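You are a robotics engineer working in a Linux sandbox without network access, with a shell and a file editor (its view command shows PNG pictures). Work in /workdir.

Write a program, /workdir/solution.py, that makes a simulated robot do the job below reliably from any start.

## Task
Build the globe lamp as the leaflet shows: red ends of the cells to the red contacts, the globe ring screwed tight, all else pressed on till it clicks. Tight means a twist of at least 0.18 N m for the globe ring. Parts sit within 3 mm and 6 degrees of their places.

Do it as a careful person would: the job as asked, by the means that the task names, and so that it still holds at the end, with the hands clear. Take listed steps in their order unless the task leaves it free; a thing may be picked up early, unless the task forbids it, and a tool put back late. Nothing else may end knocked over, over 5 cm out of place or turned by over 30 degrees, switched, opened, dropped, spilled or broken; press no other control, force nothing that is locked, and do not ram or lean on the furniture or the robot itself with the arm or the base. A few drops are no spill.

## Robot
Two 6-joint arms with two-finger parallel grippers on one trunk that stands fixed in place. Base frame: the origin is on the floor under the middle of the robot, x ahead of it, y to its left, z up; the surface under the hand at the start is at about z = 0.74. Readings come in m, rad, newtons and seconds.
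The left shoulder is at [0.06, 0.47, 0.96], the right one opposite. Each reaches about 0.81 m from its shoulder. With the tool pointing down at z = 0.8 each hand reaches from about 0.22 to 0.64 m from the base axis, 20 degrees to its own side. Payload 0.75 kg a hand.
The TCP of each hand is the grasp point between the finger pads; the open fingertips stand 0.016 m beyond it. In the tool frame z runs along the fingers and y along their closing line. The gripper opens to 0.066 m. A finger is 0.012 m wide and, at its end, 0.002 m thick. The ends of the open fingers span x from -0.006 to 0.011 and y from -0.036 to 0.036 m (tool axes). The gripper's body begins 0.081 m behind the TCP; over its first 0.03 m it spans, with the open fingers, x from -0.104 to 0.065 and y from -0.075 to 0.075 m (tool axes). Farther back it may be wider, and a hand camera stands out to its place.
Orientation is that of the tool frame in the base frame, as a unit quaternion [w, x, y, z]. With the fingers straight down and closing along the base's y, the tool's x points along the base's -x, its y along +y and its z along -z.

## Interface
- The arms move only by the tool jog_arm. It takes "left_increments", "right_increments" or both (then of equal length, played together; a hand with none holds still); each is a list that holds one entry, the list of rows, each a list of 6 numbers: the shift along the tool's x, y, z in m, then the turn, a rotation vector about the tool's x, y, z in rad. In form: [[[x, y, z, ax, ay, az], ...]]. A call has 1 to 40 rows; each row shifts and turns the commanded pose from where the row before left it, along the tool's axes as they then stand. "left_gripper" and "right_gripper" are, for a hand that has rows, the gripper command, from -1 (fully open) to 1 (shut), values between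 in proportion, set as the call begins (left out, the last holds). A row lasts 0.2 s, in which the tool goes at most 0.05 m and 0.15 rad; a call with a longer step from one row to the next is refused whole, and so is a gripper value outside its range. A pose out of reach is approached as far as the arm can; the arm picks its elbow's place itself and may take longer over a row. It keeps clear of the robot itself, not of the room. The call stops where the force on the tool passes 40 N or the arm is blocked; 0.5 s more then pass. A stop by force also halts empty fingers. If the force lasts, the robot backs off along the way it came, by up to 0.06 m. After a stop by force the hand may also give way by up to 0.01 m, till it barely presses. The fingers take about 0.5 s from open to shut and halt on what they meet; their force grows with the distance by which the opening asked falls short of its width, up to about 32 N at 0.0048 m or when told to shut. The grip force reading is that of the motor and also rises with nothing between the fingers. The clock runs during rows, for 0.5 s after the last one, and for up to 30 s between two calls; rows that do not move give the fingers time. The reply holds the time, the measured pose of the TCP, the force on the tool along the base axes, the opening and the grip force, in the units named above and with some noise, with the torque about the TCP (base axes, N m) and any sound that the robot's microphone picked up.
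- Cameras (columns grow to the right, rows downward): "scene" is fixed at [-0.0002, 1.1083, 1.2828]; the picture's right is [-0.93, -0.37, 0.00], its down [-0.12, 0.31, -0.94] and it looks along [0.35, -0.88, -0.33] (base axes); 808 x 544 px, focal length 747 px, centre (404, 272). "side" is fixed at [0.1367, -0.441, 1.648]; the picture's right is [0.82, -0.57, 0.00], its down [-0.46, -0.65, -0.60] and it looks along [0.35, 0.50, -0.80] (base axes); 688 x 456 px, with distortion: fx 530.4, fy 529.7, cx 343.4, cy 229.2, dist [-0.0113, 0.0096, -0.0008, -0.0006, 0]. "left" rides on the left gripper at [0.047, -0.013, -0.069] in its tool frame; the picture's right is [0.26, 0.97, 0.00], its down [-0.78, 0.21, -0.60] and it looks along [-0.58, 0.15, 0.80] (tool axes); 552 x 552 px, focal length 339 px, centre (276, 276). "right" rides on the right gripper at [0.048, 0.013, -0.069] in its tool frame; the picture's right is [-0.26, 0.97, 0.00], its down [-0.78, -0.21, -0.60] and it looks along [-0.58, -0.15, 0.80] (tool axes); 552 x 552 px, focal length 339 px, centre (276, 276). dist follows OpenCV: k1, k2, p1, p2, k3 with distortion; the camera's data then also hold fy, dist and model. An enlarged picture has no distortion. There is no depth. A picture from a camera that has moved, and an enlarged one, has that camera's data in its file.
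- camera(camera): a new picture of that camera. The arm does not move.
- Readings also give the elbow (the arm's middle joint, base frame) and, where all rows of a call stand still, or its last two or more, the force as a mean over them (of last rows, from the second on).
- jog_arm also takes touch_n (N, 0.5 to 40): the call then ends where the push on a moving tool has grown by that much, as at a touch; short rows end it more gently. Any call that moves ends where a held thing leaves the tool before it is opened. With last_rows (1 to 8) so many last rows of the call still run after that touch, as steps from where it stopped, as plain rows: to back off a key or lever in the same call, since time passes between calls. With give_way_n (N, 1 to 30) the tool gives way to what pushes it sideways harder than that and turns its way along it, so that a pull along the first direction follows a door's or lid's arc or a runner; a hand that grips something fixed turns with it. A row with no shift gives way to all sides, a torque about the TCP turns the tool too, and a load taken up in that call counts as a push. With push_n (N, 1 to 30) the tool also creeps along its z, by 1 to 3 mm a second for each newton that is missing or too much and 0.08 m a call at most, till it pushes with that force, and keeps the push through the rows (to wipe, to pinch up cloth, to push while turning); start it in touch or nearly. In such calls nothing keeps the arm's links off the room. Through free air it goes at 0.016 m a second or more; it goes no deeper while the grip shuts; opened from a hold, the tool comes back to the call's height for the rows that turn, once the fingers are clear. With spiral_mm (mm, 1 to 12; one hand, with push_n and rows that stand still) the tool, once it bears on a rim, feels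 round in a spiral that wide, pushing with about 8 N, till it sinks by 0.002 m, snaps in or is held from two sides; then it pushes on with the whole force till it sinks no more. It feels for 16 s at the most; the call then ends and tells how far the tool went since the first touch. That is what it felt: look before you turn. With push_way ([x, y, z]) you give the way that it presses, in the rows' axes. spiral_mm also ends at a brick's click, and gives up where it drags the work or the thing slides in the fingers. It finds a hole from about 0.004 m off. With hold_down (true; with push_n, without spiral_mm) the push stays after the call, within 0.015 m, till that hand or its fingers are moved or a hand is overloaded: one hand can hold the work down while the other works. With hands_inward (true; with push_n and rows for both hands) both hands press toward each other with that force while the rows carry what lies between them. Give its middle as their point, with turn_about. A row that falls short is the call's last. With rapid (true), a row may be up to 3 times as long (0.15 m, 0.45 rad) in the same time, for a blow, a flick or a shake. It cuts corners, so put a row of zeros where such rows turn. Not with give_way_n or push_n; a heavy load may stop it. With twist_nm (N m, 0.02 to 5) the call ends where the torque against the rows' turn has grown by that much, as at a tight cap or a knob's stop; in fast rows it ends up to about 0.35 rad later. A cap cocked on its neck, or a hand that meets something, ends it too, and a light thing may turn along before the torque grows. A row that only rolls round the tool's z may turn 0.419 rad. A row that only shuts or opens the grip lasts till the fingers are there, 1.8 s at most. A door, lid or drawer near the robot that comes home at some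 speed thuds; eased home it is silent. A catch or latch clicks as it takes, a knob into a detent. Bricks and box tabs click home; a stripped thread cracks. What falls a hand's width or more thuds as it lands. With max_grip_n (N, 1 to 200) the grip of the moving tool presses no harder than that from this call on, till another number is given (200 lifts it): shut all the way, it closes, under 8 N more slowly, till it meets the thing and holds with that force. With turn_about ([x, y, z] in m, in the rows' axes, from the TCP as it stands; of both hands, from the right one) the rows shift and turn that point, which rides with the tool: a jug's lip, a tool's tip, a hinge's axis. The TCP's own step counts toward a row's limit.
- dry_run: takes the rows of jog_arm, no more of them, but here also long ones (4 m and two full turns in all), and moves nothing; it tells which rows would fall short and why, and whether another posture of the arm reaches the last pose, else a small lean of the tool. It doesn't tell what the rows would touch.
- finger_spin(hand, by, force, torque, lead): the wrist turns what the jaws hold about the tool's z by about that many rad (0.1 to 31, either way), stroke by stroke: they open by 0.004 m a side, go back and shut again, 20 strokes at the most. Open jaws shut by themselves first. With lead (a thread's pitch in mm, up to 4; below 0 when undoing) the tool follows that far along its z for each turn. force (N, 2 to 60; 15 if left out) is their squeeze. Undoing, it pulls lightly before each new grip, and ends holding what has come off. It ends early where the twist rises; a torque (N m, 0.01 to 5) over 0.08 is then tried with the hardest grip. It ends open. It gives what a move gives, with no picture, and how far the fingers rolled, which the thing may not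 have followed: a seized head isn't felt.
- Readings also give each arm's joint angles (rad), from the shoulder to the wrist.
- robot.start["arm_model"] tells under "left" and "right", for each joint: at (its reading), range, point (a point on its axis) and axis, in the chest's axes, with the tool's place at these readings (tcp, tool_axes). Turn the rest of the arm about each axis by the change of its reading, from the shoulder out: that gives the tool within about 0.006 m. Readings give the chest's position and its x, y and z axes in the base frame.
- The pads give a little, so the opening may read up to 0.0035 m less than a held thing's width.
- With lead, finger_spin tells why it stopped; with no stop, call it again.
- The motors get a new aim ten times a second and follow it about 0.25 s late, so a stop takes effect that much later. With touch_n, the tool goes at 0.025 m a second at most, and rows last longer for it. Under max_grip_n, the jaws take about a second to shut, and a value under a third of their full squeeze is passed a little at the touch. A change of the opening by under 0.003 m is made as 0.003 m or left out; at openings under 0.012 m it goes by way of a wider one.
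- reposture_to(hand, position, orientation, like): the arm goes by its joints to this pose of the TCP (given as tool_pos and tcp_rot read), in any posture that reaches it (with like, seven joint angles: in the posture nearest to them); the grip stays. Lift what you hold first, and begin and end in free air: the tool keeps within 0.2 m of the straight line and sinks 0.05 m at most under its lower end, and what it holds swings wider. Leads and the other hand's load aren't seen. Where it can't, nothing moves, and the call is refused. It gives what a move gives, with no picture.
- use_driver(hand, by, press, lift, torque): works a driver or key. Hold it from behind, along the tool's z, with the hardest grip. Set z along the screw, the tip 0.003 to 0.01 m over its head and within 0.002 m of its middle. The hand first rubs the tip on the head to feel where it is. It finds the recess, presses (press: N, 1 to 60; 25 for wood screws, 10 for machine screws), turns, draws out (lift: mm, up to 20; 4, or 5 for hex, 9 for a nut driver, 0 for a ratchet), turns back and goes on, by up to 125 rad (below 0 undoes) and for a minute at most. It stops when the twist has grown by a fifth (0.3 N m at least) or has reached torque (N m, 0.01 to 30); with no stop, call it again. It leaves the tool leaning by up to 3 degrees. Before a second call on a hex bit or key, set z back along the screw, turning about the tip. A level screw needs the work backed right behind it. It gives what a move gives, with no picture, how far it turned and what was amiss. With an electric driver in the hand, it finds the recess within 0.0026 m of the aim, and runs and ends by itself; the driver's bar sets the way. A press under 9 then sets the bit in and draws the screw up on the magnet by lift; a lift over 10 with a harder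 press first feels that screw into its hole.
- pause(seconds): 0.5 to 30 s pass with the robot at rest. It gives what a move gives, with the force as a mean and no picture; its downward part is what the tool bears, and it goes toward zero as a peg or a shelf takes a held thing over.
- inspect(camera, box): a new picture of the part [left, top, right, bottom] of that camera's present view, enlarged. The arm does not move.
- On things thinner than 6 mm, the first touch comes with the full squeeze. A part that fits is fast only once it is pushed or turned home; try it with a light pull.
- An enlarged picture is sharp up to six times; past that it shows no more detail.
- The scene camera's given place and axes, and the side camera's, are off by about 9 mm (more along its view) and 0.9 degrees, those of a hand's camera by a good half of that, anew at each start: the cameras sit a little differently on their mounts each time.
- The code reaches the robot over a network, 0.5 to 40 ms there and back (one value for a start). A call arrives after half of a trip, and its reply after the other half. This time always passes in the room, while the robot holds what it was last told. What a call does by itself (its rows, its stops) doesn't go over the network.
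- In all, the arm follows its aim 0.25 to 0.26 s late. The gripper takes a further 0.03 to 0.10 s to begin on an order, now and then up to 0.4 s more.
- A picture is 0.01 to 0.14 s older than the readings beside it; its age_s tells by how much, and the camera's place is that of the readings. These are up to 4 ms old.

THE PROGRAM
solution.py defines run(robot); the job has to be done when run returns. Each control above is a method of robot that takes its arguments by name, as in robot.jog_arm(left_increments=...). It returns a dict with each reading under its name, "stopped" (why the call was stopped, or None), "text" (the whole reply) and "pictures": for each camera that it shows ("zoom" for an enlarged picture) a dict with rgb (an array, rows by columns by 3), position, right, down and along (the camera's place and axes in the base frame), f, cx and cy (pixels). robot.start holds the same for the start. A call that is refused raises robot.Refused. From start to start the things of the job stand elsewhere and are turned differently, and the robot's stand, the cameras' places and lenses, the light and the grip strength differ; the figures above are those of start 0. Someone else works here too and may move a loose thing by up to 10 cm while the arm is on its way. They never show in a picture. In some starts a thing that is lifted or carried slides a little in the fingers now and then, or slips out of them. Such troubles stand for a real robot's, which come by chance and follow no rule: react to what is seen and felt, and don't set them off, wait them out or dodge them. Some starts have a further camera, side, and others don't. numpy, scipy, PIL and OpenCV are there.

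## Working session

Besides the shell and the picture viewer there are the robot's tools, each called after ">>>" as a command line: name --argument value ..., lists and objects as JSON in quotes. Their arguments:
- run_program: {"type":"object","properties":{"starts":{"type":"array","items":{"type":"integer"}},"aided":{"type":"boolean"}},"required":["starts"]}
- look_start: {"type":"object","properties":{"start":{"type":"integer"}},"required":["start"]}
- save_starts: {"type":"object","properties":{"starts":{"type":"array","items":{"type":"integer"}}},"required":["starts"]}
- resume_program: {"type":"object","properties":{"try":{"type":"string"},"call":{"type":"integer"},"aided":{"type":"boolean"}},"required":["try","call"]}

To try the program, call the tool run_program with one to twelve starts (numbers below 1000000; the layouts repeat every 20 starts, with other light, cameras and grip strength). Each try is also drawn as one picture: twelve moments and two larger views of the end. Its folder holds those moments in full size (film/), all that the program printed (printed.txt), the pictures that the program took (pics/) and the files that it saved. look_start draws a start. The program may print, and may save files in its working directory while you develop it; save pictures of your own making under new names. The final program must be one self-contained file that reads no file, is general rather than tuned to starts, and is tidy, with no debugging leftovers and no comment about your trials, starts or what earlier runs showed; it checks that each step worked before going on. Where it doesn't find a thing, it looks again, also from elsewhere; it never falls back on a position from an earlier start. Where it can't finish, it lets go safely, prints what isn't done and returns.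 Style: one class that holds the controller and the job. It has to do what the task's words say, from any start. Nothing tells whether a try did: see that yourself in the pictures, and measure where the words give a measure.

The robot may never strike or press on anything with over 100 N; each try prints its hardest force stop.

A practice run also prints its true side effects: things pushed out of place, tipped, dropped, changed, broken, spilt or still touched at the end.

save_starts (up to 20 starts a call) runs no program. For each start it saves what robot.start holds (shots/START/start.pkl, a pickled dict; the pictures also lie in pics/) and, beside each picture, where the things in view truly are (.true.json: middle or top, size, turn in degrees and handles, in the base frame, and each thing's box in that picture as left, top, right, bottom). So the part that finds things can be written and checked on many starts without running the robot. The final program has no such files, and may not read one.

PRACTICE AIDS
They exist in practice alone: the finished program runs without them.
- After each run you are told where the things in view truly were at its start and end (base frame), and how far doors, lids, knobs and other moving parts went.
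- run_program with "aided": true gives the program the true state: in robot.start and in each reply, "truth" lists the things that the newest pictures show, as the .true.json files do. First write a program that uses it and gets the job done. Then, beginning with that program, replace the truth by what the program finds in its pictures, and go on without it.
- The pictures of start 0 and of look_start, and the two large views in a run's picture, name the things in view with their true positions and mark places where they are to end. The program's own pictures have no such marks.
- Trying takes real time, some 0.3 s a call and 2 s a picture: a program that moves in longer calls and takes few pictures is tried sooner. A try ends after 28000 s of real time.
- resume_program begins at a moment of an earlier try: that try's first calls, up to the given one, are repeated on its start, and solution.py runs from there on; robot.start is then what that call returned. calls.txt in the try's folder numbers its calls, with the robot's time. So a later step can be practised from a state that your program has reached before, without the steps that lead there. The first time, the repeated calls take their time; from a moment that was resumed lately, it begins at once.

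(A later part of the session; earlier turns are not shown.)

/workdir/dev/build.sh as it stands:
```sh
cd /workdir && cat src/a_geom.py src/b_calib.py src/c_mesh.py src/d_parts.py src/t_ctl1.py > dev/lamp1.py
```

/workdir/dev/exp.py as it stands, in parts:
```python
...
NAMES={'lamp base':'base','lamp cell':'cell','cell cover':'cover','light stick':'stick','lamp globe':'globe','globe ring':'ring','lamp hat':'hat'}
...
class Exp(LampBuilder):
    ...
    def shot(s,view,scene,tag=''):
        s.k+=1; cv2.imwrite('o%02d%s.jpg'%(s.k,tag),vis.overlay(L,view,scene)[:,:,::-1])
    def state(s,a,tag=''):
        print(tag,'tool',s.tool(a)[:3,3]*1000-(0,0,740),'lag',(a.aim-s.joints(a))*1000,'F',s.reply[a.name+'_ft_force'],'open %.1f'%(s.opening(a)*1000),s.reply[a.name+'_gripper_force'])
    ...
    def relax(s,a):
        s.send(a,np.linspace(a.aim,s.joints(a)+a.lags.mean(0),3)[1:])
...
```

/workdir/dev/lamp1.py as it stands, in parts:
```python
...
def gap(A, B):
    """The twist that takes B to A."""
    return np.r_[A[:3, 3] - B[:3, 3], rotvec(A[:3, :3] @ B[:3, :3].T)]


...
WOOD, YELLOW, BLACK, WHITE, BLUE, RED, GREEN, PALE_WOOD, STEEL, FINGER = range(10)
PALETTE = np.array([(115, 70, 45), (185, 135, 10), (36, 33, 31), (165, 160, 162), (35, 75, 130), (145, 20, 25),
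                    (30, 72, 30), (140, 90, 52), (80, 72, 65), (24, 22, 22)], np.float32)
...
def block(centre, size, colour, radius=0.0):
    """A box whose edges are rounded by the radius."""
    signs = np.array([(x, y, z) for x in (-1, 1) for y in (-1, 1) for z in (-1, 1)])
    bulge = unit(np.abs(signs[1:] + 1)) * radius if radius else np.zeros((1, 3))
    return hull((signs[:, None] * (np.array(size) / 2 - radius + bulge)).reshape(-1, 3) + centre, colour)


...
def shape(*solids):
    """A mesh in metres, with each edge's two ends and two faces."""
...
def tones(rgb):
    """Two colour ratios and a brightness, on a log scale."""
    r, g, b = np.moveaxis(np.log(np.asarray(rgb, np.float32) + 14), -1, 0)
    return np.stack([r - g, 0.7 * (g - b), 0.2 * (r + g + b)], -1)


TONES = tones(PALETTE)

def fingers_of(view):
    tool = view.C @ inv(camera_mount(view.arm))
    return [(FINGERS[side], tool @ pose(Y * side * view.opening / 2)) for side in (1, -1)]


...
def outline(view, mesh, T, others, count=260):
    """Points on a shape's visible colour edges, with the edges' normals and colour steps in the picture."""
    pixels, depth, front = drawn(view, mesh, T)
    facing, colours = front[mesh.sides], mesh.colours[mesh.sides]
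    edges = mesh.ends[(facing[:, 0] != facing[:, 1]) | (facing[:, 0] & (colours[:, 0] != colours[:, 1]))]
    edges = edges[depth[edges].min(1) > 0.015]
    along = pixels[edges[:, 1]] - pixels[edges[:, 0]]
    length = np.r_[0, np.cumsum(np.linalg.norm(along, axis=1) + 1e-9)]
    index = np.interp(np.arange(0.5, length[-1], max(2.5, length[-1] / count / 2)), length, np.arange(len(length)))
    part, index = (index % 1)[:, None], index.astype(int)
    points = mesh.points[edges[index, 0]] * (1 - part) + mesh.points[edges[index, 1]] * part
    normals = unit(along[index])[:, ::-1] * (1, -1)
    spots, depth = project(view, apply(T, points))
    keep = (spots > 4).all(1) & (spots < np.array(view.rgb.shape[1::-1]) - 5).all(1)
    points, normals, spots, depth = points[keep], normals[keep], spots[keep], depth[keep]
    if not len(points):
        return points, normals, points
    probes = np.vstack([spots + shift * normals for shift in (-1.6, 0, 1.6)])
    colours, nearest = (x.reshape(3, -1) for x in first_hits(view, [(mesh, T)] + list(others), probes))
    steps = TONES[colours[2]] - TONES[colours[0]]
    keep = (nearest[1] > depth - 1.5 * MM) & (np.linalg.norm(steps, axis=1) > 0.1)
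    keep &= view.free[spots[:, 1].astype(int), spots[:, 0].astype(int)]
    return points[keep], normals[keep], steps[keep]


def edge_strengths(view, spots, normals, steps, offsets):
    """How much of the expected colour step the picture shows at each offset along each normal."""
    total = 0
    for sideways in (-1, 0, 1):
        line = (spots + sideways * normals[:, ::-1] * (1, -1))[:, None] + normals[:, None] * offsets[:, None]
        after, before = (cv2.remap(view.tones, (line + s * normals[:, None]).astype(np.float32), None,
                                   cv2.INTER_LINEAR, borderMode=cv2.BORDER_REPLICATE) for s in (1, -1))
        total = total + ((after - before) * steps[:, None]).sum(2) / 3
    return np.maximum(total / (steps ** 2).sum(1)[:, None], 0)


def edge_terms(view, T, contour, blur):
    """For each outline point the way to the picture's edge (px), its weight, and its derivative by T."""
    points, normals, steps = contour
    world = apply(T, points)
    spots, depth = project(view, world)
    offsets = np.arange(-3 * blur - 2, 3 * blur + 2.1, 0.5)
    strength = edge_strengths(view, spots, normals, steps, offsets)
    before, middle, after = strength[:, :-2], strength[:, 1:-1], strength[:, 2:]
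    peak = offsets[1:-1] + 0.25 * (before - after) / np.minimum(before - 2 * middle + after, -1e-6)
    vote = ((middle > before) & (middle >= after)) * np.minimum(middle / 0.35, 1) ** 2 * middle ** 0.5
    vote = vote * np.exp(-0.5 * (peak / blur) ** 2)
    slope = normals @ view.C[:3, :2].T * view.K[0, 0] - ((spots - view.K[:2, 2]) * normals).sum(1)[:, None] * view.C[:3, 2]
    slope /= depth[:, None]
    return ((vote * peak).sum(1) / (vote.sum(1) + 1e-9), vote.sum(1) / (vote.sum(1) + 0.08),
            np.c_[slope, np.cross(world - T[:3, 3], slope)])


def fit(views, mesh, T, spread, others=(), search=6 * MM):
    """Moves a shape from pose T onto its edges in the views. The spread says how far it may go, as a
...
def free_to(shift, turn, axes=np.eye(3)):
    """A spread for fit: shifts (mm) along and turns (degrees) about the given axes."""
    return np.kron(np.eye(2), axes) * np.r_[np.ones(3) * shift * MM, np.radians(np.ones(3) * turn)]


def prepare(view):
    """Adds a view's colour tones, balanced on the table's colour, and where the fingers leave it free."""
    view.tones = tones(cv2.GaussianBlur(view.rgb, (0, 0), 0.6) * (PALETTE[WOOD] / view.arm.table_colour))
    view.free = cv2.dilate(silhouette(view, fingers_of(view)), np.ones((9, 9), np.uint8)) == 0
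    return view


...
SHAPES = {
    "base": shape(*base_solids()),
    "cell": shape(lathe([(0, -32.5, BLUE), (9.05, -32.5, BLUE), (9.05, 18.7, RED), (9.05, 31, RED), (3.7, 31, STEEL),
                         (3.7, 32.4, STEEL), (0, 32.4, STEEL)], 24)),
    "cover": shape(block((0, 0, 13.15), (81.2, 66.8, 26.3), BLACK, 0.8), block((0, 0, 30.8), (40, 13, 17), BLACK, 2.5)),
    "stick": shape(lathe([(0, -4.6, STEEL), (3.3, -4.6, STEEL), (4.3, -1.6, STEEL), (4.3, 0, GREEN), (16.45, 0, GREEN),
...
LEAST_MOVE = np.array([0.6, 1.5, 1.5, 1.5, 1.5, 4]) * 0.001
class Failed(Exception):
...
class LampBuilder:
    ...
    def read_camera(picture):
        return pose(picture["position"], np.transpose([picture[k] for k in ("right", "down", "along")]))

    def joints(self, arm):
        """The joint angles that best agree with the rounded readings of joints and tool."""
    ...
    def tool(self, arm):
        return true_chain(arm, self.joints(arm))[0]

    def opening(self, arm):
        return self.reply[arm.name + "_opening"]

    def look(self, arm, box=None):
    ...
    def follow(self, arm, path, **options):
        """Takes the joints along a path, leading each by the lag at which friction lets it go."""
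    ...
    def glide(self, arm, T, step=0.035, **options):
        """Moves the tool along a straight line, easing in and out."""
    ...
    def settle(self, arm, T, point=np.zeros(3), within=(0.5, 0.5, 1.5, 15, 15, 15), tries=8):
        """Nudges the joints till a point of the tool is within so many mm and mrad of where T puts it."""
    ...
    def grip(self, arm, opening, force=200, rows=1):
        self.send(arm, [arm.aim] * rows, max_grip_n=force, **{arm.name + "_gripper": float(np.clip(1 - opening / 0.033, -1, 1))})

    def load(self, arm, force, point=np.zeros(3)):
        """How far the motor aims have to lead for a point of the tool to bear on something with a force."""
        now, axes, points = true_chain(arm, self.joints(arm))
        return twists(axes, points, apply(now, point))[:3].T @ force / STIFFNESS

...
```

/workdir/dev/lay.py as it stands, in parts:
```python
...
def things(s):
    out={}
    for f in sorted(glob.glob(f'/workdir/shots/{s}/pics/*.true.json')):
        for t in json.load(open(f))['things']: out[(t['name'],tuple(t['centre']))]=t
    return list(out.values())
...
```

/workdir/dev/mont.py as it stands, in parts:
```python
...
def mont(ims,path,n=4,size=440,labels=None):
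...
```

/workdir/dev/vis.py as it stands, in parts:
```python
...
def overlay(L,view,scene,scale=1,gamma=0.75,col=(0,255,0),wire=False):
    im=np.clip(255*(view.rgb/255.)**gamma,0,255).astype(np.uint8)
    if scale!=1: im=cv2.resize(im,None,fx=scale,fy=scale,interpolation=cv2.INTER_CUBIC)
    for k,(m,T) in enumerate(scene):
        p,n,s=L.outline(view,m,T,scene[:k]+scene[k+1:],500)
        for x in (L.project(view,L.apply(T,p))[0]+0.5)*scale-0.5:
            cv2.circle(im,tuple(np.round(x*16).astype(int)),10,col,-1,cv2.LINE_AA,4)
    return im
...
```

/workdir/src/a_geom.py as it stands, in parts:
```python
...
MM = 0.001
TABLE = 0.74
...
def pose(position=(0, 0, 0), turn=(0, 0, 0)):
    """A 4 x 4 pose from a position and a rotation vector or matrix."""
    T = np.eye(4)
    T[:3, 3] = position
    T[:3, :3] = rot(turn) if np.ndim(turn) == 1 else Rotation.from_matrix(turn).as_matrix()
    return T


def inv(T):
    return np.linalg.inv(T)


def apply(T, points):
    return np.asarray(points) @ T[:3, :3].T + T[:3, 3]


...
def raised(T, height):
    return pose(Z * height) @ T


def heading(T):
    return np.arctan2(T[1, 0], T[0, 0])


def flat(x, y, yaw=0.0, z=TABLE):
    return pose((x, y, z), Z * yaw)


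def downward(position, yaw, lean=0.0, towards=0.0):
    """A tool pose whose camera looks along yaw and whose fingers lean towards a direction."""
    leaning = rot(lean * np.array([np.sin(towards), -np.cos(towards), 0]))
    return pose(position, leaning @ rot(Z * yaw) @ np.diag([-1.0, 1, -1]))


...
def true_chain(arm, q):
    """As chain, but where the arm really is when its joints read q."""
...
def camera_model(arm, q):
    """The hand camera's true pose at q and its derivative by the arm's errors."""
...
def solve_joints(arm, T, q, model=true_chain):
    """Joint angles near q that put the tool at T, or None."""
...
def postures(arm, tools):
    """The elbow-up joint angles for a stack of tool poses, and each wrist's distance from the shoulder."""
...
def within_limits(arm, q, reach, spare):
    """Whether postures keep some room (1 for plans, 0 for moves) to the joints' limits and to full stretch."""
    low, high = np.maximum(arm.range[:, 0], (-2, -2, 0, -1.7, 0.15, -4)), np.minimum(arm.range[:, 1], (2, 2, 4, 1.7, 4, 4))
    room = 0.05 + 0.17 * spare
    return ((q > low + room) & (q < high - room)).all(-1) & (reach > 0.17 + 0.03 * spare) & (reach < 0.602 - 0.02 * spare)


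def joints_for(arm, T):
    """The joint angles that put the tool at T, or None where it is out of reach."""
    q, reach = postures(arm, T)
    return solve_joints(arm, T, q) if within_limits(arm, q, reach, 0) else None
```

```bash
cd /workdir && cat > src/e_plan.py <<'E'


# ---------------------------------------------------------------- room for the hand, and ways to grip

PAD = np.array([3.6, 0, 11]) * MM
FULL_OPENING = 66 * MM
# Where each part is held (mm, in its frame), and how wide it is there.
HOLDS = {"base": ((-50, 0, 34), 48), "cell": ((0, 0, 0), 18), "cover": ((0, 0, 33), 13), "stick": ((0, 0, 27), 17),
         "globe": ((0, 0, 17), 42), "ring": ((0, 0, 8), 58), "hat": ((0, 0, 7), 54)}
GRID_CORNER, GRID_STEP, GRID_SHAPE = np.array([-0.1, -0.9]), 2 * MM, (600, 900)
STAND = (shape(block((0, 0, 48), (410, 1600, 96), BLACK)), flat(0, 0))


def lattice(*ranges):
    return np.stack(np.meshgrid(*(np.linspace(*r) for r in ranges)), -1).reshape(-1, len(ranges))


def finger_points():
    z = np.array([15.6, 9, 2, -6, -16, -27, -39, -58, -81])
    backs, fronts, outsides = (np.interp(-z, (-15.6, 27, 81), row) for row in ((-2, -17, -37), (9, 20, 32), (2.2, 20, 42)))
    return np.vstack([lattice((back, front, 3), (0, outside, 2), (depth, depth, 1))
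                      for back, front, outside, depth in zip(backs, fronts, outsides, z)]) * MM


FINGER_POINTS = finger_points()
BODY_POINTS = np.vstack([lattice((-40, 40, 4), (-75, 75, 7), (-111, -81, 2)), lattice((35, 65, 2), (-25, 25, 3), (-85, -58, 2)),
                         lattice((-112, -64, 3), (-25, 25, 3), (-140, -98, 2)),
                         lattice((-40, 40, 2), (-40, 40, 3), (-240, -150, 3))]) * MM


def cells_of(points):
    cells = np.round((np.asarray(points)[..., :2] - GRID_CORNER) / GRID_STEP).astype(int)
    return tuple(np.clip(cells[..., k], 0, GRID_SHAPE[k] - 1) for k in (0, 1))


def relief(scene):
    """The height of the scene over the table, on a grid."""
    heights = np.full(GRID_SHAPE, TABLE, np.float32)
    faces = np.vstack([apply(T, mesh.points)[mesh.faces] for mesh, T in scene])
    faces = faces[np.cross(faces[:, 1] - faces[:, 0], faces[:, 2] - faces[:, 0])[:, 2] > 1e-9]
    faces = faces[np.argsort(faces[..., 2].max(1))]
    for corners, top in zip(np.dstack(cells_of(faces)[::-1]).astype(np.int32), faces[..., 2].max(1)):
        cv2.fillConvexPoly(heights, corners, float(top))
    return heights


def widened(heights, margin):
    size = 2 * round(margin / GRID_STEP) + 1
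    return cv2.dilate(heights, cv2.getStructuringElement(cv2.MORPH_ELLIPSE, (size, size)))


def headroom(heights, poses, points):
    """How far the points stay above a relief, for each of the poses."""
    world = points @ np.swapaxes(poses[..., :3, :3], -1, -2) + poses[..., None, :3, 3]
    return (world[..., 2] - heights[cells_of(world)]).min(-1)


def fingers_at(opening):
    return np.vstack([(FINGER_POINTS + Y * opening / 2) * (1, side, 1) for side in (1, -1)])


def lean_of(tools):
    return np.arccos(np.clip(-tools[..., 2, 2], -1, 1))


def strain(arm, tools):
    """What it costs an arm to work at each tool pose; infinite where it can't."""
    q, reach = postures(arm, tools)
    cost = (np.maximum(reach - 0.51, 0) / 0.085) ** 2 + 0.5 * (lean_of(tools) / 0.6) ** 2 + 0.02 * q[..., 5] ** 2
    return np.where(within_limits(arm, q, reach, 1), cost, np.inf)


def lying(T):
    return abs(T[2, 2]) < 0.6


def grasps(kind, T):
    """Tool poses that would hold a part at pose T, and its width between the fingers for each."""
    point, width = HOLDS[kind]
    leans, rolls = np.radians(np.arange(-56, 57, 8)), [0]
    if lying(T):
        yaws, rolls = np.arctan2(T[1, 2], T[0, 2]) + np.array([0, np.pi]), np.radians([0, -12, 12, -24, 24])
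    else:
        yaws = heading(T) + np.arange(0, 2 * np.pi, np.pi / (2 if kind == "cover" else 12))
    yaw, lean, roll = np.array(np.meshgrid(yaws, leans, rolls)).reshape(3, -1)
    tools = np.tile(np.eye(4), (len(yaw), 1, 1))
    tools[:, :3, :3] = Rotation.from_euler("ZXY", np.c_[yaw, roll, np.pi - lean]).as_matrix()
    rise = 0 if lying(T) else np.outer(np.abs(np.sin(lean)), 2.5 * MM * Z)
    tools[:, :3, 3] = apply(T, np.array(point) * MM) + rise - tools[:, :3, :3] @ PAD
    lengthwise = (kind == "cover") & (np.abs(tools[:, :3, 1] @ T[:3, 0]) > 0.5)
    return tools, np.where(lengthwise, 40, width) * MM


def spins(count):
    return np.array([pose(turn=Z * 2 * np.pi * k / count) for k in range(count)])
E
python3 - <<'E'
s=open('/workdir/src/c_mesh.py').read()
s=s.replace('''def edge_strengths(view, spots, normals, steps, offsets):''','''def edge_strengths(image, spots, normals, steps, offsets):''').replace("cv2.remap(view.tones, (line","cv2.remap(image, (line")
s=s.replace('''    """Points on a shape's visible colour edges, with the edges' normals and colour steps in the picture."""''','''    """Points on a shape's visible colour edges, with their normals in the picture and the colours on both sides."""''')
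s=s.replace('''    steps = TONES[colours[2]] - TONES[colours[0]]
    keep = (nearest[1] > depth - 1.5 * MM) & (np.linalg.norm(steps, axis=1) > 0.1)''','''    keep = (nearest[1] > depth - 1.5 * MM) & (np.linalg.norm(TONES[colours[2]] - TONES[colours[0]], axis=1) > 0.1)''')
s=s.replace("return points[keep], normals[keep], steps[keep]","return points[keep], normals[keep], colours[::2, keep]")
s=s.replace('''    points, normals, steps = contour
''','''    points, normals, (behind, ahead) = contour
    image, palette = (view.tones, TONES) if blur > 2 else (view.tints, tints(PALETTE))
''').replace("strength = edge_strengths(view, spots, normals, steps, offsets)","strength = edge_strengths(image, spots, normals, palette[ahead] - palette[behind], offsets)")
s=s.replace('''TONES = tones(PALETTE)''','''def tints(rgb):
    """Two colour differences and a brightness; unlike the tones, they leave blurred edges in place."""
    return np.asarray(rgb, np.float32) @ np.float32([(1, 0, 0.2), (-1, 0.7, 0.2), (0, -0.7, 0.2)])


TONES = tones(PALETTE)''')
s=s.replace('''    view.tones = tones(cv2.GaussianBlur(view.rgb, (0, 0), 0.6) * (PALETTE[WOOD] / view.arm.table_colour))
''','''    balanced = cv2.GaussianBlur(view.rgb, (0, 0), 0.6) * (PALETTE[WOOD] / view.arm.table_colour)
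    view.tones, view.tints = tones(balanced), tints(balanced)
''')
open('/workdir/src/c_mesh.py','w').write(s)
E
echo 'cd /workdir && cat src/a_geom.py src/b_calib.py src/c_mesh.py src/d_parts.py src/e_plan.py src/t_ctl1.py > dev/lamp1.py' > dev/build.sh; sh dev/build.sh; cd dev; cat > t5.py <<'E'
from exp import *
import json,glob
from mont import mont
st=pickle.load(open('../shots/15/start.pkl','rb'))
b=Exp(SimpleNamespace(start=st,Refused=None),15); a=b.arms[1]
def view(f,op):
    j=json.load(open(f[:-3]+'json')); T=b.read_camera(j)@inv(a.mount); q=solve_joints(a,T,postures(a,T)[0],chain); F=j['f']
    return prepare(SimpleNamespace(rgb=cv2.imread(f)[:,:,::-1].copy(),arm=a,q=q,C=camera_model(a,q)[0],K=np.array([[F,0,j['cx']-.5],[0,F,j['cy']-.5],[0,0,1]]),opening=op))
fs=sorted(glob.glob('../runs/009_start15/pics/*right.png'))[-12:]
B=flat(0.352,-0.076,np.radians(-112.5)); ims=[]
for k in (0,1):
  for i,op in((2,.0168),(3,.0168),(4,.0168),(5,.025)):
    v=view(fs[6*k+i],op); tool=true_chain(a,v.q)[0]; seat=B@pose((38*MM,(17,-17)[k]*MM,35.3*MM),Y*np.pi/2)
    C0=tool@pose((.0036,0,.011 if i<4 else 0.005),Y*np.pi/2) if i<5 else seat
    o=[(SHAPES['cell'],B@pose((38*MM,17*MM,35.3*MM),Y*np.pi/2))] if k else []
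    B1,p=fit([v],SHAPES['base'],B,free_to([6,6,2],[0.1,0.1,4]),fingers_of(v)+[(SHAPES['cell'],C0)]+o,search=3*MM)
    C,q=fit([v],SHAPES['cell'],C0,free_to(3,3),fingers_of(v)+[(SHAPES['base'],B1)],search=3*MM)
    print(k,i,'%.2f %.2f'%(p,q),B1[:3,3]*1000,(inv(tool)@C)[:3,3]*1000,(inv(B1)@C)[:3,3]*1000)
    ims.append(vis.overlay(L,v,[(SHAPES['cell'],C),(SHAPES['base'],B1)]+o+fingers_of(v))[:330,50:380])
mont(ims,'a.jpg',4,450)
E
python3 t5.py
```

```text
0 2 0.80 0.80 [352.3 -76.1 739.8] [ 2.8 -0.4 10.2] [37.3 20.  65.2]
0 3 0.89 0.76 [352.2 -76.3 739.9] [ 2.9 -0.5  9.9] [38.7 18.3 51.1]
0 4 0.75 0.88 [352.9 -75.4 740. ] [ 3.2 -0.2  3.6] [38.9 16.9 36.6]
0 5 0.85 0.88 [352.9 -75.7 740.2] [ 4.3 -0.4 41.9] [39.4 16.8 38.2]
1 2 0.89 0.63 [352.8 -75.6 739.9] [ 3.9 -0.2  9. ] [ 39.3 -18.4  64.7]
1 3 0.81 0.79 [353.1 -75.7 740. ] [ 2.7 -0.5 10.6] [ 39.2 -17.3  49.2]
1 4 0.56 0.83 [352.8 -75.6 740. ] [ 3.2 -0.2  3.5] [ 38.6 -17.2  36.4]
1 5 0.84 0.84 [353.2 -75.8 740.1] [ 2.7  0.7 41.8] [ 38.9 -17.2  37.8]
```

```bash
cd /workdir && cat > dev/job1.py <<'E'
from exp import *
SEATS={"cell":[(38,17,36),(38,-17,36)],"cover":[(38,0,24)],"stick":[(-50,0,30)],"globe":[(-50,0,37.1)],"ring":[(-50,0,32.9)],"hat":[(-50,0,110)]}
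FITS={"cell":(25,15,30,30),"cover":(32,22,35,2),"stick":(25,6,65,24),"globe":(50,6.5,35,24),"ring":(95,73.5,30,24),"hat":(22,12,30,2)}
ON_TABLE=free_to([6,6,0.3],[0.1,0.1,5])
class Job(Exp):
    def __init__(s,robot,start):
        resumed='arm_model' not in robot.start
        now=robot.start
        if resumed: robot=SimpleNamespace(start={**pickle.load(open(f'/workdir/shots/{start%20}/start.pkl','rb')),**({})},Refused=robot.Refused,**{k:getattr(robot,k) for k in('jog_arm','camera','inspect','pause','finger_spin','dry_run')})
        super().__init__(robot,start); s.views=[]; s.heard=[]
        s.reply=now
        if resumed:
            for a in s.arms: a.aim=s.joints(a)+a.lags.mean(0)
        else:
            s.things=[]
            for t in now['truth']:
                k=NAMES.get(t['name']); T=flat(*t['centre'][:2],np.radians(t['yaw']))
                if k=='cell': T=T@pose((0,0,0.017),Y*np.pi/2)
                if k: s.things.append(SimpleNamespace(kind=k,mesh=SHAPES[k],T=T))
                elif t['name']=='lamp leaflet': s.things.append(SimpleNamespace(kind='leaflet',T=T,mesh=shape(*[block((0,-97+12*i+(194-12*i)/2,10.5*(i+1)),(420,194-12*i,21*(i+1)),WHITE) for i in range(13)])))
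                else: s.things.append(SimpleNamespace(kind=t['name'],T=T,mesh=shape(block((0,0,t['size'][2]*500),np.array(t['size'])*1000,PALE_WOOD))))
    def checkpoint(s,name):
        pickle.dump(s.things,open(f'/workdir/dev/cache/{name}.pkl','wb')); s.reply=s.robot.pause(seconds=0.5); print('CHECKPOINT',name,'call',s.robot.n)
    def restore(s,name): s.things=pickle.load(open(f'/workdir/dev/cache/{name}.pkl','rb'))
    def part(s,kind,k=0): return [t for t in s.things if t.kind==kind][k]
    def send(s,arm,aims,**o):
        super().send(arm,aims,**o)
        if s.reply.get('heard'): s.heard.append(s.reply['heard'])
    def see(s,a,box=None):
        v=s.look(a,box); s.views.append(SimpleNamespace(**vars(v))); return prepare(v)
    def dump(s): pickle.dump(s.views,open('views.pkl','wb'))
    def scene(s,*without): return [(t.mesh,t.T) for t in s.things if not any(t is w for w in without)]
    def near(s,thing): return [(t.mesh,t.T) for t in s.things if t is not thing and t.kind in SHAPES and np.linalg.norm(t.T[:3,3]-thing.T[:3,3])<0.13]
    def room(s,*without):
        h=relief(s.scene(*without)+[STAND]); return [widened(h,m*MM) for m in (2,10,22)]
    def costs(s,arm,tools,openings,room,own=None):
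        cost=strain(arm,tools)
        for o in np.unique(openings):
            w=np.isfinite(cost)&(openings==o); f=[headroom(r,tools[w],fingers_at(o)) for r in room[:2]]; b=[headroom(r,tools[w],BODY_POINTS) for r in room[1:]]
            if own is not None: b[0]=np.minimum(b[0],headroom(own,tools[w],BODY_POINTS))
            cost[w]+=np.where((f[0]<1*MM)|(b[0]<6*MM),np.inf,0.3*(f[1]<1*MM)+0.3*(b[1]<15*MM))
        return cost
    def picks(s,thing,T,room):
        tools,widths=grasps(thing.kind,T); own=widened(relief([(thing.mesh,T)]),4*MM)
        return [(arm,inv(T)@tools[ok],widths[ok],cost[ok]) for arm in s.arms for cost in [s.costs(arm,tools,np.minimum(widths+16*MM,FULL_OPENING),room,own)] for ok in [np.isfinite(cost)]]
    def plan(s,picks,goals,room,lean=np.pi,extra=0):
        best=SimpleNamespace(cost=np.inf)
        for arm,G,widths,cost in picks:
            tools=goals[:,None]@G; total=strain(arm,tools)+cost+np.where(lean_of(tools)>lean,np.inf,0)+np.reshape(extra,(-1,1))
            order=np.argsort(total,None)[:300]; i,j=np.unravel_index(order[np.isfinite(total.flat[order])],total.shape)
            if len(i):
                exact=s.costs(arm,tools[i,j],np.minimum(widths[j]+8*MM,FULL_OPENING),room)+total[i,j]-strain(arm,tools[i,j]); k=exact.argmin()
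                if exact[k]<best.cost: best=SimpleNamespace(cost=exact[k],arm=arm,grasp=G[j[k]],width=widths[j[k]],goal=goals[i[k]])
        if best.cost<np.inf: print('plan',best.arm.name,'cost %.2f'%best.cost,'lean at goal %.0f'%np.degrees(lean_of(best.goal@best.grasp)))
        return best
    def line(s,arm,q,T,step):
        goal=joints_for(arm,T)
        if goal is None: raise Failed('a pose is out of reach')
        start=true_chain(arm,q)[0]; count=max(np.linalg.norm(gap(T,start)[:3])/step,np.abs(goal-q).max()/(3.5*step)); path=[]
        for t in np.linspace(0,1,int(1.3*count)+3)[1:]:
            t=0.6*t*t*(3-2*t)+0.4*t; guess=q+t*(goal-q)
            point=solve_joints(arm,pose(start[:3,3]+t*(T-start)[:3,3],true_chain(arm,guess)[0][:3,:3]),guess)
            path.append(guess if point is None else point)
        return path
    def travel(s,arm,T,thing=None,step=0.035):
        for other in s.arms:
            if other is not arm and abs(s.tool(other)[1,3])<0.45 or other is not arm and s.tool(other)[2,3]<0.95: s.travel(other,downward((0.27,0.5*other.side,1.0),0))
        q,now=s.joints(arm),s.tool(arm); points=np.vstack([fingers_at(s.opening(arm)),BODY_POINTS])
        if thing: points=np.vstack([points,apply(inv(thing.grasp),thing.mesh.points)])
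        way=np.array([true_chain(arm,p)[0] for p in [q]+s.line(arm,q,T,0.015)])
        top=(way[:,2,3]-headroom(s.room(thing)[1],way,points)).max()+15*MM
        path=[q]
        for stop in (raised(now,max(top-now[2,3],0)),raised(T,max(top-T[2,3],0)),T):
            if np.abs(gap(stop,true_chain(arm,path[-1])[0])).max()>0.002: path+=s.line(arm,path[-1],stop,step)
        s.follow(arm,path[1:] or path)
    def pick(s,plan,thing):
        arm=plan.arm; s.grip(arm,min(plan.width+16*MM,FULL_OPENING)); tool=thing.T@plan.grasp
        top=apply(thing.T,thing.mesh.points)[:,2].max(); up=top+35*MM-tool[2,3]
        s.travel(arm,raised(tool,up))
        for search in (6,2):
            v=s.see(arm); thing.T,q=fit([v],thing.mesh,thing.T,free_to([6,6,0.5],[1,1,5]) if lying(thing.T) else ON_TABLE,s.near(thing)+fingers_of(v),search*MM); print(thing.kind,'%.2f'%q,thing.T[:3,3]*1000,'lean %.0f'%np.degrees(lean_of(tool))); s.shot(v,[(thing.mesh,thing.T)],thing.kind)
            s.glide(arm,raised(thing.T@plan.grasp,(up-15*MM)*(search>2)),0.012)
        print(s.settle(arm,thing.T@plan.grasp,PAD,within=(1,1,1.5,20,20,20),tries=4))
        s.grip(arm,0); s.state(arm,'shut'); thing.grasp=inv(thing.T)@s.tool(arm)
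        shift=apply(inv(thing.grasp),np.array(HOLDS[thing.kind][0])*MM)[1]; thing.grasp=thing.grasp@pose(Y*shift)
        s.held(arm,thing,'on table')
        s.glide(arm,raised(s.tool(arm),0.03),0.012); s.state(arm,'lifted'); s.held(arm,thing,'lifted')
    def held(s,arm,thing,tag,v=None):
        v=v or s.see(arm); tool=true_chain(arm,v.q)[0]; T0=tool@inv(thing.grasp)
        T,q=fit([v],thing.mesh,T0,free_to([2,0.3,2],[1,5,1],tool[:3,:3]),fingers_of(v),3*MM)
        d=gap(inv(tool)@T,inv(tool)@T0); print('   held',tag,'%.2f'%q,d[:3]*1000,np.degrees(d[3:])); s.shot(v,[(thing.mesh,T)],tag); thing.T=T; thing.grasp=inv(T)@tool; return v
    def release(s,arm,width):
        s.relax(arm); s.grip(arm,min(width+8*MM,FULL_OPENING))
    def set_down(s,plan,thing):
        arm=plan.arm; s.travel(arm,raised(plan.goal@thing.grasp,0.02),thing,0.025); s.held(arm,thing,'over spot')
        s.glide(arm,raised(plan.goal@thing.grasp,-1*MM),0.005); s.state(arm,'down'); thing.T=plan.goal; s.release(arm,plan.width)
        s.glide(arm,raised(s.tool(arm),apply(thing.T,thing.mesh.points)[:,2].max()+35*MM-s.tool(arm)[2,3]),0.015)
        v=s.see(arm); thing.T,q=fit([v],thing.mesh,thing.T,free_to([6,6,0.5],[1,1,5]) if lying(thing.T) else ON_TABLE,fingers_of(v)); print('set down %.2f'%q,gap(thing.T,plan.goal)*1000); s.shot(v,[(thing.mesh,thing.T)],'down')
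    def seat_of(s,thing,k=0): return s.part('base').T@pose(np.array(SEATS[thing.kind][k])*MM,Y*np.pi/2*(thing.kind=='cell'))
    def seat_plan(s,thing,k=0):
        room=s.room(thing); _,_,lean,n=FITS[thing.kind]
        return s.plan(s.picks(thing,thing.T,room),s.seat_of(thing,k)@spins(n),room,np.radians(lean))
    def rebase(s,v,thing,search):
        base=s.part('base'); T,q=fit([v],base.mesh,base.T,ON_TABLE,s.near(base)+fingers_of(v),search*MM); D=T@inv(base.T); print('   base %.2f'%q,gap(T,base.T)*1000)
        for t in s.things:
            if t is base or getattr(t,'seated',False): t.T=D@t.T
        s.shot(v,[(base.mesh,base.T),(thing.mesh,thing.T)],'base')
    def align(s,plan,thing,k=0):
        arm=plan.arm; base=s.part('base'); local=inv(base.T)@plan.goal; hover,gate=np.array(FITS[thing.kind][:2])*MM
        target=lambda h: raised(base.T@local@thing.grasp,h)
        s.travel(arm,target(hover),thing,0.025); s.rebase(s.held(arm,thing,'hover'),thing,6)
        s.settle(arm,target(hover),inv(thing.grasp)[:3,3],within=(1.5,1.5,3,20,20,20),tries=2)
        s.glide(arm,target(gate+2*MM),0.008); s.rebase(s.held(arm,thing,'gate'),thing,2)
        print('   settle',s.settle(arm,target(gate+1*MM),inv(thing.grasp)[:3,3]))
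        return target
    def push(s,arm,T,forces,point=np.zeros(3)):
        q=s.joints(arm); goal=solve_joints(arm,T,q); base=goal+np.where(np.abs(goal-q)>LEAST_MOVE,np.where(goal>q,arm.lags[1],arm.lags[0]),arm.aim-q); n=len(s.heard)
        for F in forces:
            s.send(arm,np.linspace(arm.aim,base+s.load(arm,-Z*F,point),4)[1:]); print('   push',F,gap(s.tool(arm)@pose(point),T@pose(point))*1000,s.reply[arm.name+'_ft_force'])
            if len(s.heard)>n: return True
E
cat > solution.py <<'E'
import sys; sys.path.insert(0,'/workdir/dev')
from job1 import *
def run(robot):
  b=Job(robot,7)
  try:
    l,r=b.arms; base=b.part('base'); room=b.room(base)
    b.things.append(SimpleNamespace(kind='x',T=np.eye(4),mesh=shape(block((0,0,0),(1,1,1),0))))
    goals=np.array([flat(0.365,-0.085,np.radians(y)) for y in (-110,)])
    stick=b.part('stick')
    b.travel(l,downward((0.33,0.03,0.88),-1.0)); v=b.see(l); c=stick.T[:3,3]
    stick.T,q=max((fit([v],stick.mesh,flat(*c[:2],y)@pose((0,0,0.0132),Y*np.radians(100.6))@pose((0,0,-0.019)),free_to([6,6,0.5],[2,2,15])) for y in np.arange(12)*np.pi/6),key=lambda x:x[1]); print('stick',q,stick.T[:3,2]); b.shot(v,[(stick.mesh,stick.T)])
    p=b.plan(b.picks(base,base.T,room),np.array([flat(0.47,0.30,np.radians(y)) for y in (-30,-15,0,15,30,150,165,180)]),room)
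    b.pick(p,base); b.set_down(p,base)
    b.checkpoint('s7base')
    p=b.seat_plan(stick); b.pick(p,stick); target=b.align(p,stick)
    b.glide(p.arm,target(0.002),0.002); b.push(p.arm,target(0),(0,4,8,12,16,20),inv(stick.grasp)[:3,3]); b.held(p.arm,stick,'pushed'); print((inv(base.T)@stick.T)[:3,2:].T*1000)
    b.release(p.arm,p.width); b.glide(p.arm,raised(b.tool(p.arm),0.06),0.012); stick.seated=True; b.shot(b.see(p.arm),[(stick.mesh,stick.T)])
    b.checkpoint('s7stick')
  finally: b.dump()
E
```

```text
(no output)
```

>>> run_program --starts '[7]' --aided true

```text
start 7: the program crashed; ended at 0 s after 0 calls; force stops 0; side effects: none; picture: runs/010_start7/film.png
truly, at the start (base frame, m): lamp base middle [0.505, 0.023, 0.761], turned -95.0 degrees; lamp globe middle [0.332, 0.336, 0.78], turned 120.0 degrees; lamp cell middle [0.385, -0.163, 0.757], turned -105.0 degrees; lamp cell middle [0.428, -0.174, 0.757], turned -105.0 degrees; cell cover middle [0.525, -0.156, 0.759], turned -62.0 degrees; light stick middle [0.38, 0.039, 0.753], turned -8.0 degrees; globe ring middle [0.626, 0.106, 0.749], turned -16.0 degrees; lamp hat middle [0.326, 0.21, 0.756], turned 19.0 degrees; cell rest middle [0.405, -0.168, 0.746], turned -105.0 degrees; wooden ring middle [0.477, 0.191, 0.745], turned -95.0 degrees
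truly, at the end (base frame, m): lamp base middle [0.505, 0.023, 0.761], turned -95.0 degrees; lamp globe middle [0.332, 0.336, 0.78], turned 120.0 degrees; lamp cell middle [0.385, -0.163, 0.757], turned -105.0 degrees; lamp cell middle [0.428, -0.174, 0.757], turned -105.0 degrees; cell cover middle [0.525, -0.156, 0.759], turned -62.0 degrees; light stick middle [0.38, 0.039, 0.753], turned -8.0 degrees; globe ring middle [0.626, 0.106, 0.749], turned -16.0 degrees; lamp hat middle [0.326, 0.21, 0.756], turned 19.0 degrees; cell rest middle [0.405, -0.168, 0.746], turned -105.0 degrees; wooden ring middle [0.477, 0.191, 0.745], turned -95.0 degrees
                                 ~~~~~~~~^^^^^^^^^^^^^^^^^^^^^^^^^^^^^^^^^^^^^^^^^^^^^
  File "/workdir/dev/job1.py", line 67, in travel
    if other is not arm and abs(s.tool(other)[1,3])<0.45 or other is not arm and s.tool(other)[2,3]<0.95: s.travel(other,downward((0.27,0.5*other.side,1.0),0))
                                                                                                          ~~~~~~~~^^^^^^^^^^^^^^^^^^^^^^^^^^^^^^^^^^^^^^^^^^^^^
  File "/workdir/dev/job1.py", line 67, in travel
    if other is not arm and abs(s.tool(other)[1,3])<0.45 or other is not arm and s.tool(other)[2,3]<0.95: s.travel(other,downward((0.27,0.5*other.side,1.0),0))
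                                                                                                          ~~~~~~~~^^^^^^^^^^^^^^^^^^^^^^^^^^^^^^^^^^^^^^^^^^^^^
  [Previous line repeated 986 more times]
  File "/workdir/dev/lamp1.py", line 741, in tool
    return true_chain(arm, self.joints(arm))[0]
                           ~~~~~~~~~~~^^^^^
  File "/workdir/dev/lamp1.py", line 738, in joints
    return q + np.linalg.solve(J.T @ J + np.eye(6), J.T @ (gap(read, T) * weight))
                                                           ~~~^^^^^^^^^
  File "/workdir/dev/lamp1.py", line 53, in gap
    return np.r_[A[:3, 3] - B[:3, 3], rotvec(A[:3, :3] @ B[:3, :3].T)]
                                      ~~~~~~^^^^^^^^^^^^^^^^^^^^^^^^^
  File "/workdir/dev/lamp1.py", line 27, in rotvec
    return Rotation.from_matrix(matrix[:3, :3]).as_rotvec()
           ~~~~~~~~~~~~~~~~~~~~^^^^^^^^^^^^^^^^
  File "scipy/spatial/transform/_rotation.pyx", line 1151, in scipy.spatial.transform._rotation.Rotation.from_matrix
    if not (np.all(np.isfinite(atol)) and np.all(np.isfinite(rtol))):
            ~~~~~~^^^^^^^^^^^^^^^^^^^
    return _wrapreduction_any_all(a, np.logical_and, 'all', axis, out,
                                  keepdims=keepdims, where=where)
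    return reduction(axis=axis, out=out, **passkwargs)
RecursionError: maximum recursion depth exceeded
```

```bash
cd /workdir && python3 - <<'E'
s=open('dev/job1.py').read()
s=s.replace('''            if other is not arm and abs(s.tool(other)[1,3])<0.45 or other is not arm and s.tool(other)[2,3]<0.95: s.travel(other,downward((0.27,0.5*other.side,1.0),0))
''','''            if other is not arm and abs(s.tool(other)[1,3]-0.5*other.side)+abs(s.tool(other)[2,3]-1)>0.03: s.cross(other,downward((0.27,0.5*other.side,1.0),0))
        s.cross(arm,T,thing,step)
    def cross(s,arm,T,thing=None,step=0.035):
''')
open('dev/job1.py','w').write(s)
s=open('solution.py').read()
s=s.replace("(0.33,0.03,0.88)","(0.37,0.06,0.88)").replace("flat(0.47,0.30,","flat(0.48,0.31,").replace("(-30,-15,0,15,30,150,165,180)","(-15,0,15,165,180)")
open('solution.py','w').write(s)
E
```

```text
(no output)
```

>>> run_program --starts '[7]' --aided true

```text
start 7: the program crashed; ended at 34 s after 21 calls; force stops 0; side effects: none; picture: runs/011_start7/film.png
truly, at the start (base frame, m): lamp base middle [0.505, 0.023, 0.761], turned -95.0 degrees; lamp globe middle [0.332, 0.336, 0.78], turned 120.0 degrees; lamp cell middle [0.385, -0.163, 0.757], turned -105.0 degrees; lamp cell middle [0.428, -0.174, 0.757], turned -105.0 degrees; cell cover middle [0.525, -0.156, 0.759], turned -62.0 degrees; light stick middle [0.38, 0.039, 0.753], turned -8.0 degrees; globe ring middle [0.626, 0.106, 0.749], turned -16.0 degrees; lamp hat middle [0.326, 0.21, 0.756], turned 19.0 degrees; cell rest middle [0.405, -0.168, 0.746], turned -105.0 degrees; wooden ring middle [0.477, 0.191, 0.745], turned -95.0 degrees
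truly, at the end (base frame, m): lamp base middle [0.476, 0.305, 0.761], turned -15.0 degrees; lamp globe middle [0.332, 0.336, 0.78], turned 120.0 degrees; lamp cell middle [0.385, -0.163, 0.757], turned -105.0 degrees; lamp cell middle [0.428, -0.174, 0.757], turned -105.0 degrees; cell cover middle [0.525, -0.156, 0.759], turned -62.0 degrees; light stick middle [0.38, 0.039, 0.753], turned -8.0 degrees; globe ring middle [0.626, 0.106, 0.749], turned -16.0 degrees; lamp hat middle [0.326, 0.21, 0.756], turned 19.0 degrees; wooden ring middle [0.477, 0.191, 0.745], turned -95.0 degrees; cell rest middle [0.405, -0.168, 0.746], turned -105.0 degrees
stick 0.8159509202453987 [ 0.5 -0.9 -0.2]
plan left cost 0.45 lean at goal 16
base 0.84 [509.   23.1 739.7] lean 16
base 0.81 [508.9  23.1 739.6] lean 16
(0, array([-0.2,  0.1, -0.7,  0.8, -4.3, -1.6]))
shut tool [514.7  72.   46.4] lag [-1.7  8.5  8.2 -7.6 -4.5  3.5] F [-5.2, 3.7, 7.9] open 49.3 28.6
   held on table 0.76 [-0.3  0.5  0.9] [-0.9 -0.7  0.5]
lifted tool [512.4  74.6  63.9] lag [ -1.6 -49.   -2.8   2.1  -6.    3.6] F [-0.6, 0.1, -10.5] open 49.3 28.9
   held lifted 0.73 [-0.8  0.1 -0. ] [-0.3 -0.7 -0.4]
   held over spot 0.85 [0.1 0.  0.2] [-0.4  0.1  0. ]
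down tool [431.3 322.1  48.3] lag [ -2.1  16.7   5.  -28.8  -6.1  24.6] F [-2.4, -0.8, 9.4] open 49.3 29.1
set down 0.92 [-1.4 -4.3 -0.2 -0.8  0.1  0.1]
CHECKPOINT s7base call 21
Traceback (most recent call last):
  File "solution.py", line 15, in run
    p=b.seat_plan(stick); b.pick(p,stick); target=b.align(p,stick)
                          ~~~~~~^^^^^^^^^
  File "/workdir/dev/job1.py", line 79, in pick
    arm=plan.arm; s.grip(arm,min(plan.width+16*MM,FULL_OPENING)); tool=thing.T@plan.grasp
        ^^^^^^^^
AttributeError: 'types.SimpleNamespace' object has no attribute 'arm'
```

```bash
cd /workdir && cat >> dev/job1.py <<'E'
    def spots(s,thing):
        T=thing.T; rest=flat(0,0)@(pose((0,0,REST[thing.kind][0]*MM),Y*np.radians(REST[thing.kind][1])) if lying(T) else np.eye(4))
        rest=rest@pose(turn=Z*np.arctan2(T[2,1],-T[2,0])*lying(T))
        x,y,yaw=lattice((0.26,0.635,16),(-0.45,0.45,37),(0,2*np.pi*11/12,12)).T
        P=np.tile(np.eye(4),(len(x),1,1)); P[:,:3,:3]=Rotation.from_euler('z',yaw).as_matrix(); P[:,0,3],P[:,1,3]=x,y; P=P@rest
        free=cv2.distanceTransform((relief(s.scene(thing)+[STAND])<TABLE+MM).astype(np.uint8),cv2.DIST_L2,5)*GRID_STEP
        lo,hi=thing.mesh.points.min(0),thing.mesh.points.max(0); box=lattice(*[(a,b,int((b-a)/0.03)+2) for a,b in zip(lo,hi)])
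        clear=free[cells_of(box@np.swapaxes(P[:,:3,:3],1,2)+P[:,None,:3,3])].min(1); ok=clear>0.016
        return P[ok],(np.maximum(0.06-clear[ok],0)/0.05)**2
    def route(s,thing,seats,lean):
        t0=time.time(); room=s.room(thing); picks=s.picks(thing,thing.T,room); best=s.plan(picks,seats,room,lean); best.final=True
        if best.cost<1.5: return best
        P,crowd=s.spots(thing); bare=[np.full(GRID_SHAPE,TABLE,np.float32)]*3
        tools,widths=grasps(thing.kind,P[0]); pickn=np.random.default_rng(0).permutation(len(tools))[:120]; tools,widths=tools[pickn],widths[pickn]
        ok=(headroom(bare[0],tools,fingers_at(0.035))>1.5*MM)&(headroom(bare[0],tools,BODY_POINTS)>7*MM); G,widths=inv(P[0])@tools[ok],widths[ok]
        S=np.hstack([strain(a,P[:,None]@G) for a in s.arms])
        ends=(seats[:,None]@G).reshape(-1,4,4); op=np.tile(np.minimum(widths+8*MM,FULL_OPENING),len(seats))
        W=np.hstack([np.where(lean_of(ends)>lean,np.inf,s.costs(a,ends,op,room)).reshape(len(seats),-1).min(0) for a in s.arms])
        for _ in range(2):
            V=(S+W).min(1)+crowd+1.5; W=np.minimum(W,(S+V[:,None]).min(0))
        keep=np.argsort(V)[:1500]; picks=[(a,G_[k],w[k],c[k]) for a,G_,w,c in picks for k in [np.argsort(c)[:120]]]
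        relay=s.plan(picks,P[keep],room,np.pi,V[keep]); relay.final=False; print('route time',time.time()-t0)
        return best if best.cost<=relay.cost else relay
    def fetch(s,thing,k=0):
        for _ in range(4):
            _,_,lean,n=FITS[thing.kind]; p=s.route(thing,s.seat_of(thing,k)@spins(n),np.radians(lean)); s.pick(p,thing)
            if p.final: return p
            print('relay to',p.goal[:3,3]); s.set_down(p,thing)
REST={'cell':(9.05,90),'stick':(16.2,100.6),'globe':(24.7,92.8)}
E
cat > solution.py <<'E'
import sys; sys.path.insert(0,'/workdir/dev')
from job1 import *
def run(robot):
  b=Job(robot,7)
  try:
    l,r=b.arms; base=b.part('base'); room=b.room(base)
    stick=b.part('stick')
    b.travel(l,downward((0.37,0.06,0.88),-1.0)); v=b.see(l); c=stick.T[:3,3]
    stick.T,q=max((fit([v],stick.mesh,flat(*c[:2],y)@pose((0,0,0.0132),Y*np.radians(100.6))@pose((0,0,-0.019)),free_to([6,6,0.5],[2,2,15])) for y in np.arange(12)*np.pi/6),key=lambda x:x[1]); print('stick',q,stick.T[:3,2]); b.shot(v,[(stick.mesh,stick.T)])
    p=b.plan(b.picks(base,base.T,room),np.array([flat(0.48,0.31,np.radians(y)) for y in (-15,0,15,165,180)]),room)
    b.pick(p,base); b.set_down(p,base)
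    b.checkpoint('s7base')
    p=b.fetch(stick); target=b.align(p,stick)
    b.glide(p.arm,target(0.002),0.002); b.push(p.arm,target(0),(0,4,8,12,16,20),inv(stick.grasp)[:3,3]); b.held(p.arm,stick,'pushed'); print((inv(base.T)@stick.T)[:3,2:].T*1000)
    b.release(p.arm,p.width); b.glide(p.arm,raised(b.tool(p.arm),0.06),0.012); stick.seated=True; b.shot(b.see(p.arm),[(stick.mesh,stick.T)])
    b.checkpoint('s7stick')
  finally: b.dump()
E
```

```text
(no output)
```

>>> run_program --starts '[7]' --aided true

```text
start 7: the program ran to its end; ended at 110 s after 73 calls; force stops 0; side effects: none; picture: runs/012_start7/film.png
truly, at the start (base frame, m): lamp base middle [0.505, 0.023, 0.761], turned -95.0 degrees; lamp globe middle [0.332, 0.336, 0.78], turned 120.0 degrees; lamp cell middle [0.385, -0.163, 0.757], turned -105.0 degrees; lamp cell middle [0.428, -0.174, 0.757], turned -105.0 degrees; cell cover middle [0.525, -0.156, 0.759], turned -62.0 degrees; light stick middle [0.38, 0.039, 0.753], turned -8.0 degrees; globe ring middle [0.626, 0.106, 0.749], turned -16.0 degrees; lamp hat middle [0.326, 0.21, 0.756], turned 19.0 degrees; cell rest middle [0.405, -0.168, 0.746], turned -105.0 degrees; wooden ring middle [0.477, 0.191, 0.745], turned -95.0 degrees
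truly, at the end (base frame, m): lamp base middle [0.477, 0.305, 0.761], turned -15.0 degrees; lamp globe middle [0.332, 0.336, 0.78], turned 120.0 degrees; lamp cell middle [0.385, -0.163, 0.757], turned -105.0 degrees; lamp cell middle [0.428, -0.174, 0.757], turned -105.0 degrees; cell cover middle [0.525, -0.156, 0.759], turned -62.0 degrees; light stick middle [0.428, 0.319, 0.791], turned -97.0 degrees; globe ring middle [0.626, 0.106, 0.749], turned -16.0 degrees; lamp hat middle [0.326, 0.21, 0.756], turned 19.0 degrees; wooden ring middle [0.477, 0.191, 0.745], turned -95.0 degrees; cell rest middle [0.405, -0.168, 0.746], turned -105.0 degrees
 goal 16
base 0.82 [508.9  22.9 739.7] lean 16
base 0.80 [508.7  23.1 739.4] lean 16
(0, array([ 0.5,  0.8, -1.3,  1.6, -3.3, -1.9]))
shut tool [514.1  71.7  46.9] lag [-2.5 10.2  6.9 -3.5 -4.1 -0.5] F [-4.6, 3.9, 4.4] open 49.0 28.8
   held on table 0.77 [-0.6  0.6  0.7] [-0.8 -0.7  0.2]
lifted tool [513.1  73.   66.8] lag [ -1.4 -45.1  -3.5  -1.8   1.4   4.2] F [9.3, -9.7, -9.1] open 49.3 28.9
   held lifted 0.75 [-0.7  0.2  0.3] [-0.7 -0.7 -0.2]
   held over spot 0.84 [0.1 0.1 0.3] [-0.4  0.   0.1]
down tool [431.3 322.3  48.5] lag [ -0.3  17.1   2.3 -17.5  -1.1  13.3] F [-0.4, -0.7, 7.3] open 49.3 29.1
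set down 0.91 [-1.4 -3.6 -0.1 -0.5  0.2 -0.3]
CHECKPOINT s7base call 21
plan left cost 3.88 lean at goal 8
route time 0.42450809478759766
stick 0.82 [373.1  56.4 756.7] lean 8
stick 0.80 [373.3  56.6 756.6] lean 8
(3, array([-0.6,  0. ,  0.3, -1.1, -2.5, -7.9]))
shut tool [387.6  31.3  22.7] lag [ 1.5 11.  -1.5  4.  -7.1 -2. ] F [-7.4, 9.6, 3.0] open 15.5 29.1
   held on table 0.73 [ 0.1 -0.2 -0.1] [ 0.   0.3 -0.2]
lifted tool [386.6  31.5  50.2] lag [  1.9 -28.7  -7.9   0.4   7.5  -1.9] F [4.5, -5.7, -7.4] open 15.5 29.1
   held lifted 0.74 [-0. -0.  0.] [ 0.  -0.  -0.1]
relay to [0.3 0.1 0.8]
   held over spot 0.79 [ 0. -0. -0.] [ 0.  0. -0.]
down tool [336.9  88.1  25.4] lag [ 0.9 17.4  7.8  2.2 -8.3  5.3] F [2.0, -2.9, 4.5] open 15.5 29.3
set down 0.75 [ 2.  -3.4  0.2 -0.1  2.1  9.1]
plan left cost 2.57 lean at goal 53
plan left cost 3.82 lean at goal 0
route time 0.3983285427093506
stick 0.84 [311.6  71.6 756.6] lean 48
stick 0.79 [311.6  71.7 756.7] lean 48
(0, array([ 0.3, -0.4, -1. ,  0.2,  4.5,  5.7]))
shut tool [339.4  88.6  21.9] lag [-1.  13.4 -7.6 -1.5 -2.8 -0.1] F [-13.7, 10.4, 7.8] open 15.5 28.9
   held on table 0.50 [ 1.8 -0.2 -1.7] [-0.2  2.  -0.2]
lifted tool [339.5  88.5  50.2] lag [  0.3 -30.7   4.5  -6.8   3.1  12.7] F [15.3, -12.1, -10.4] open 15.5 28.9
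   held lifted 0.36 [ 0.8 -0.1 -0.7] [0.1 1.3 0. ]
   held hover 0.90 [-2.1  0.5  2.8] [ 0.1 -2.9 -0.2]
   base 1.00 [ 0.5  0.2 -0.2 -0.2 -0.4  6.9]
   held gate 0.78 [-0.5  0.2  0.5] [ 0.  -0.7  0. ]
   base 1.00 [-0.8 -0.2 -0.5 -0.7 -0.2 -6.6]
   settle (7, array([ 0.4, -0.5,  0.6, -5.6, -4.4, -0.7]))
   push 0 [ 1.   0.3  3.4  4.5 -4.4 -3.5] [-8.2, 4.4, 10.7]
   [67 jog_arm] {'heard': 'snap'}
   push 4 [  0.8   0.3   0.3 -15.3  -4.4  16. ] [6.9, -2.6, 14.2]
   held pushed 0.80 [-0.1  0.   0.2] [ 0.  -0.1  0.1]
[[ -7.3  17.8 999.8]
 [-49.1   0.4  30.1]]
CHECKPOINT s7stick call 73
```

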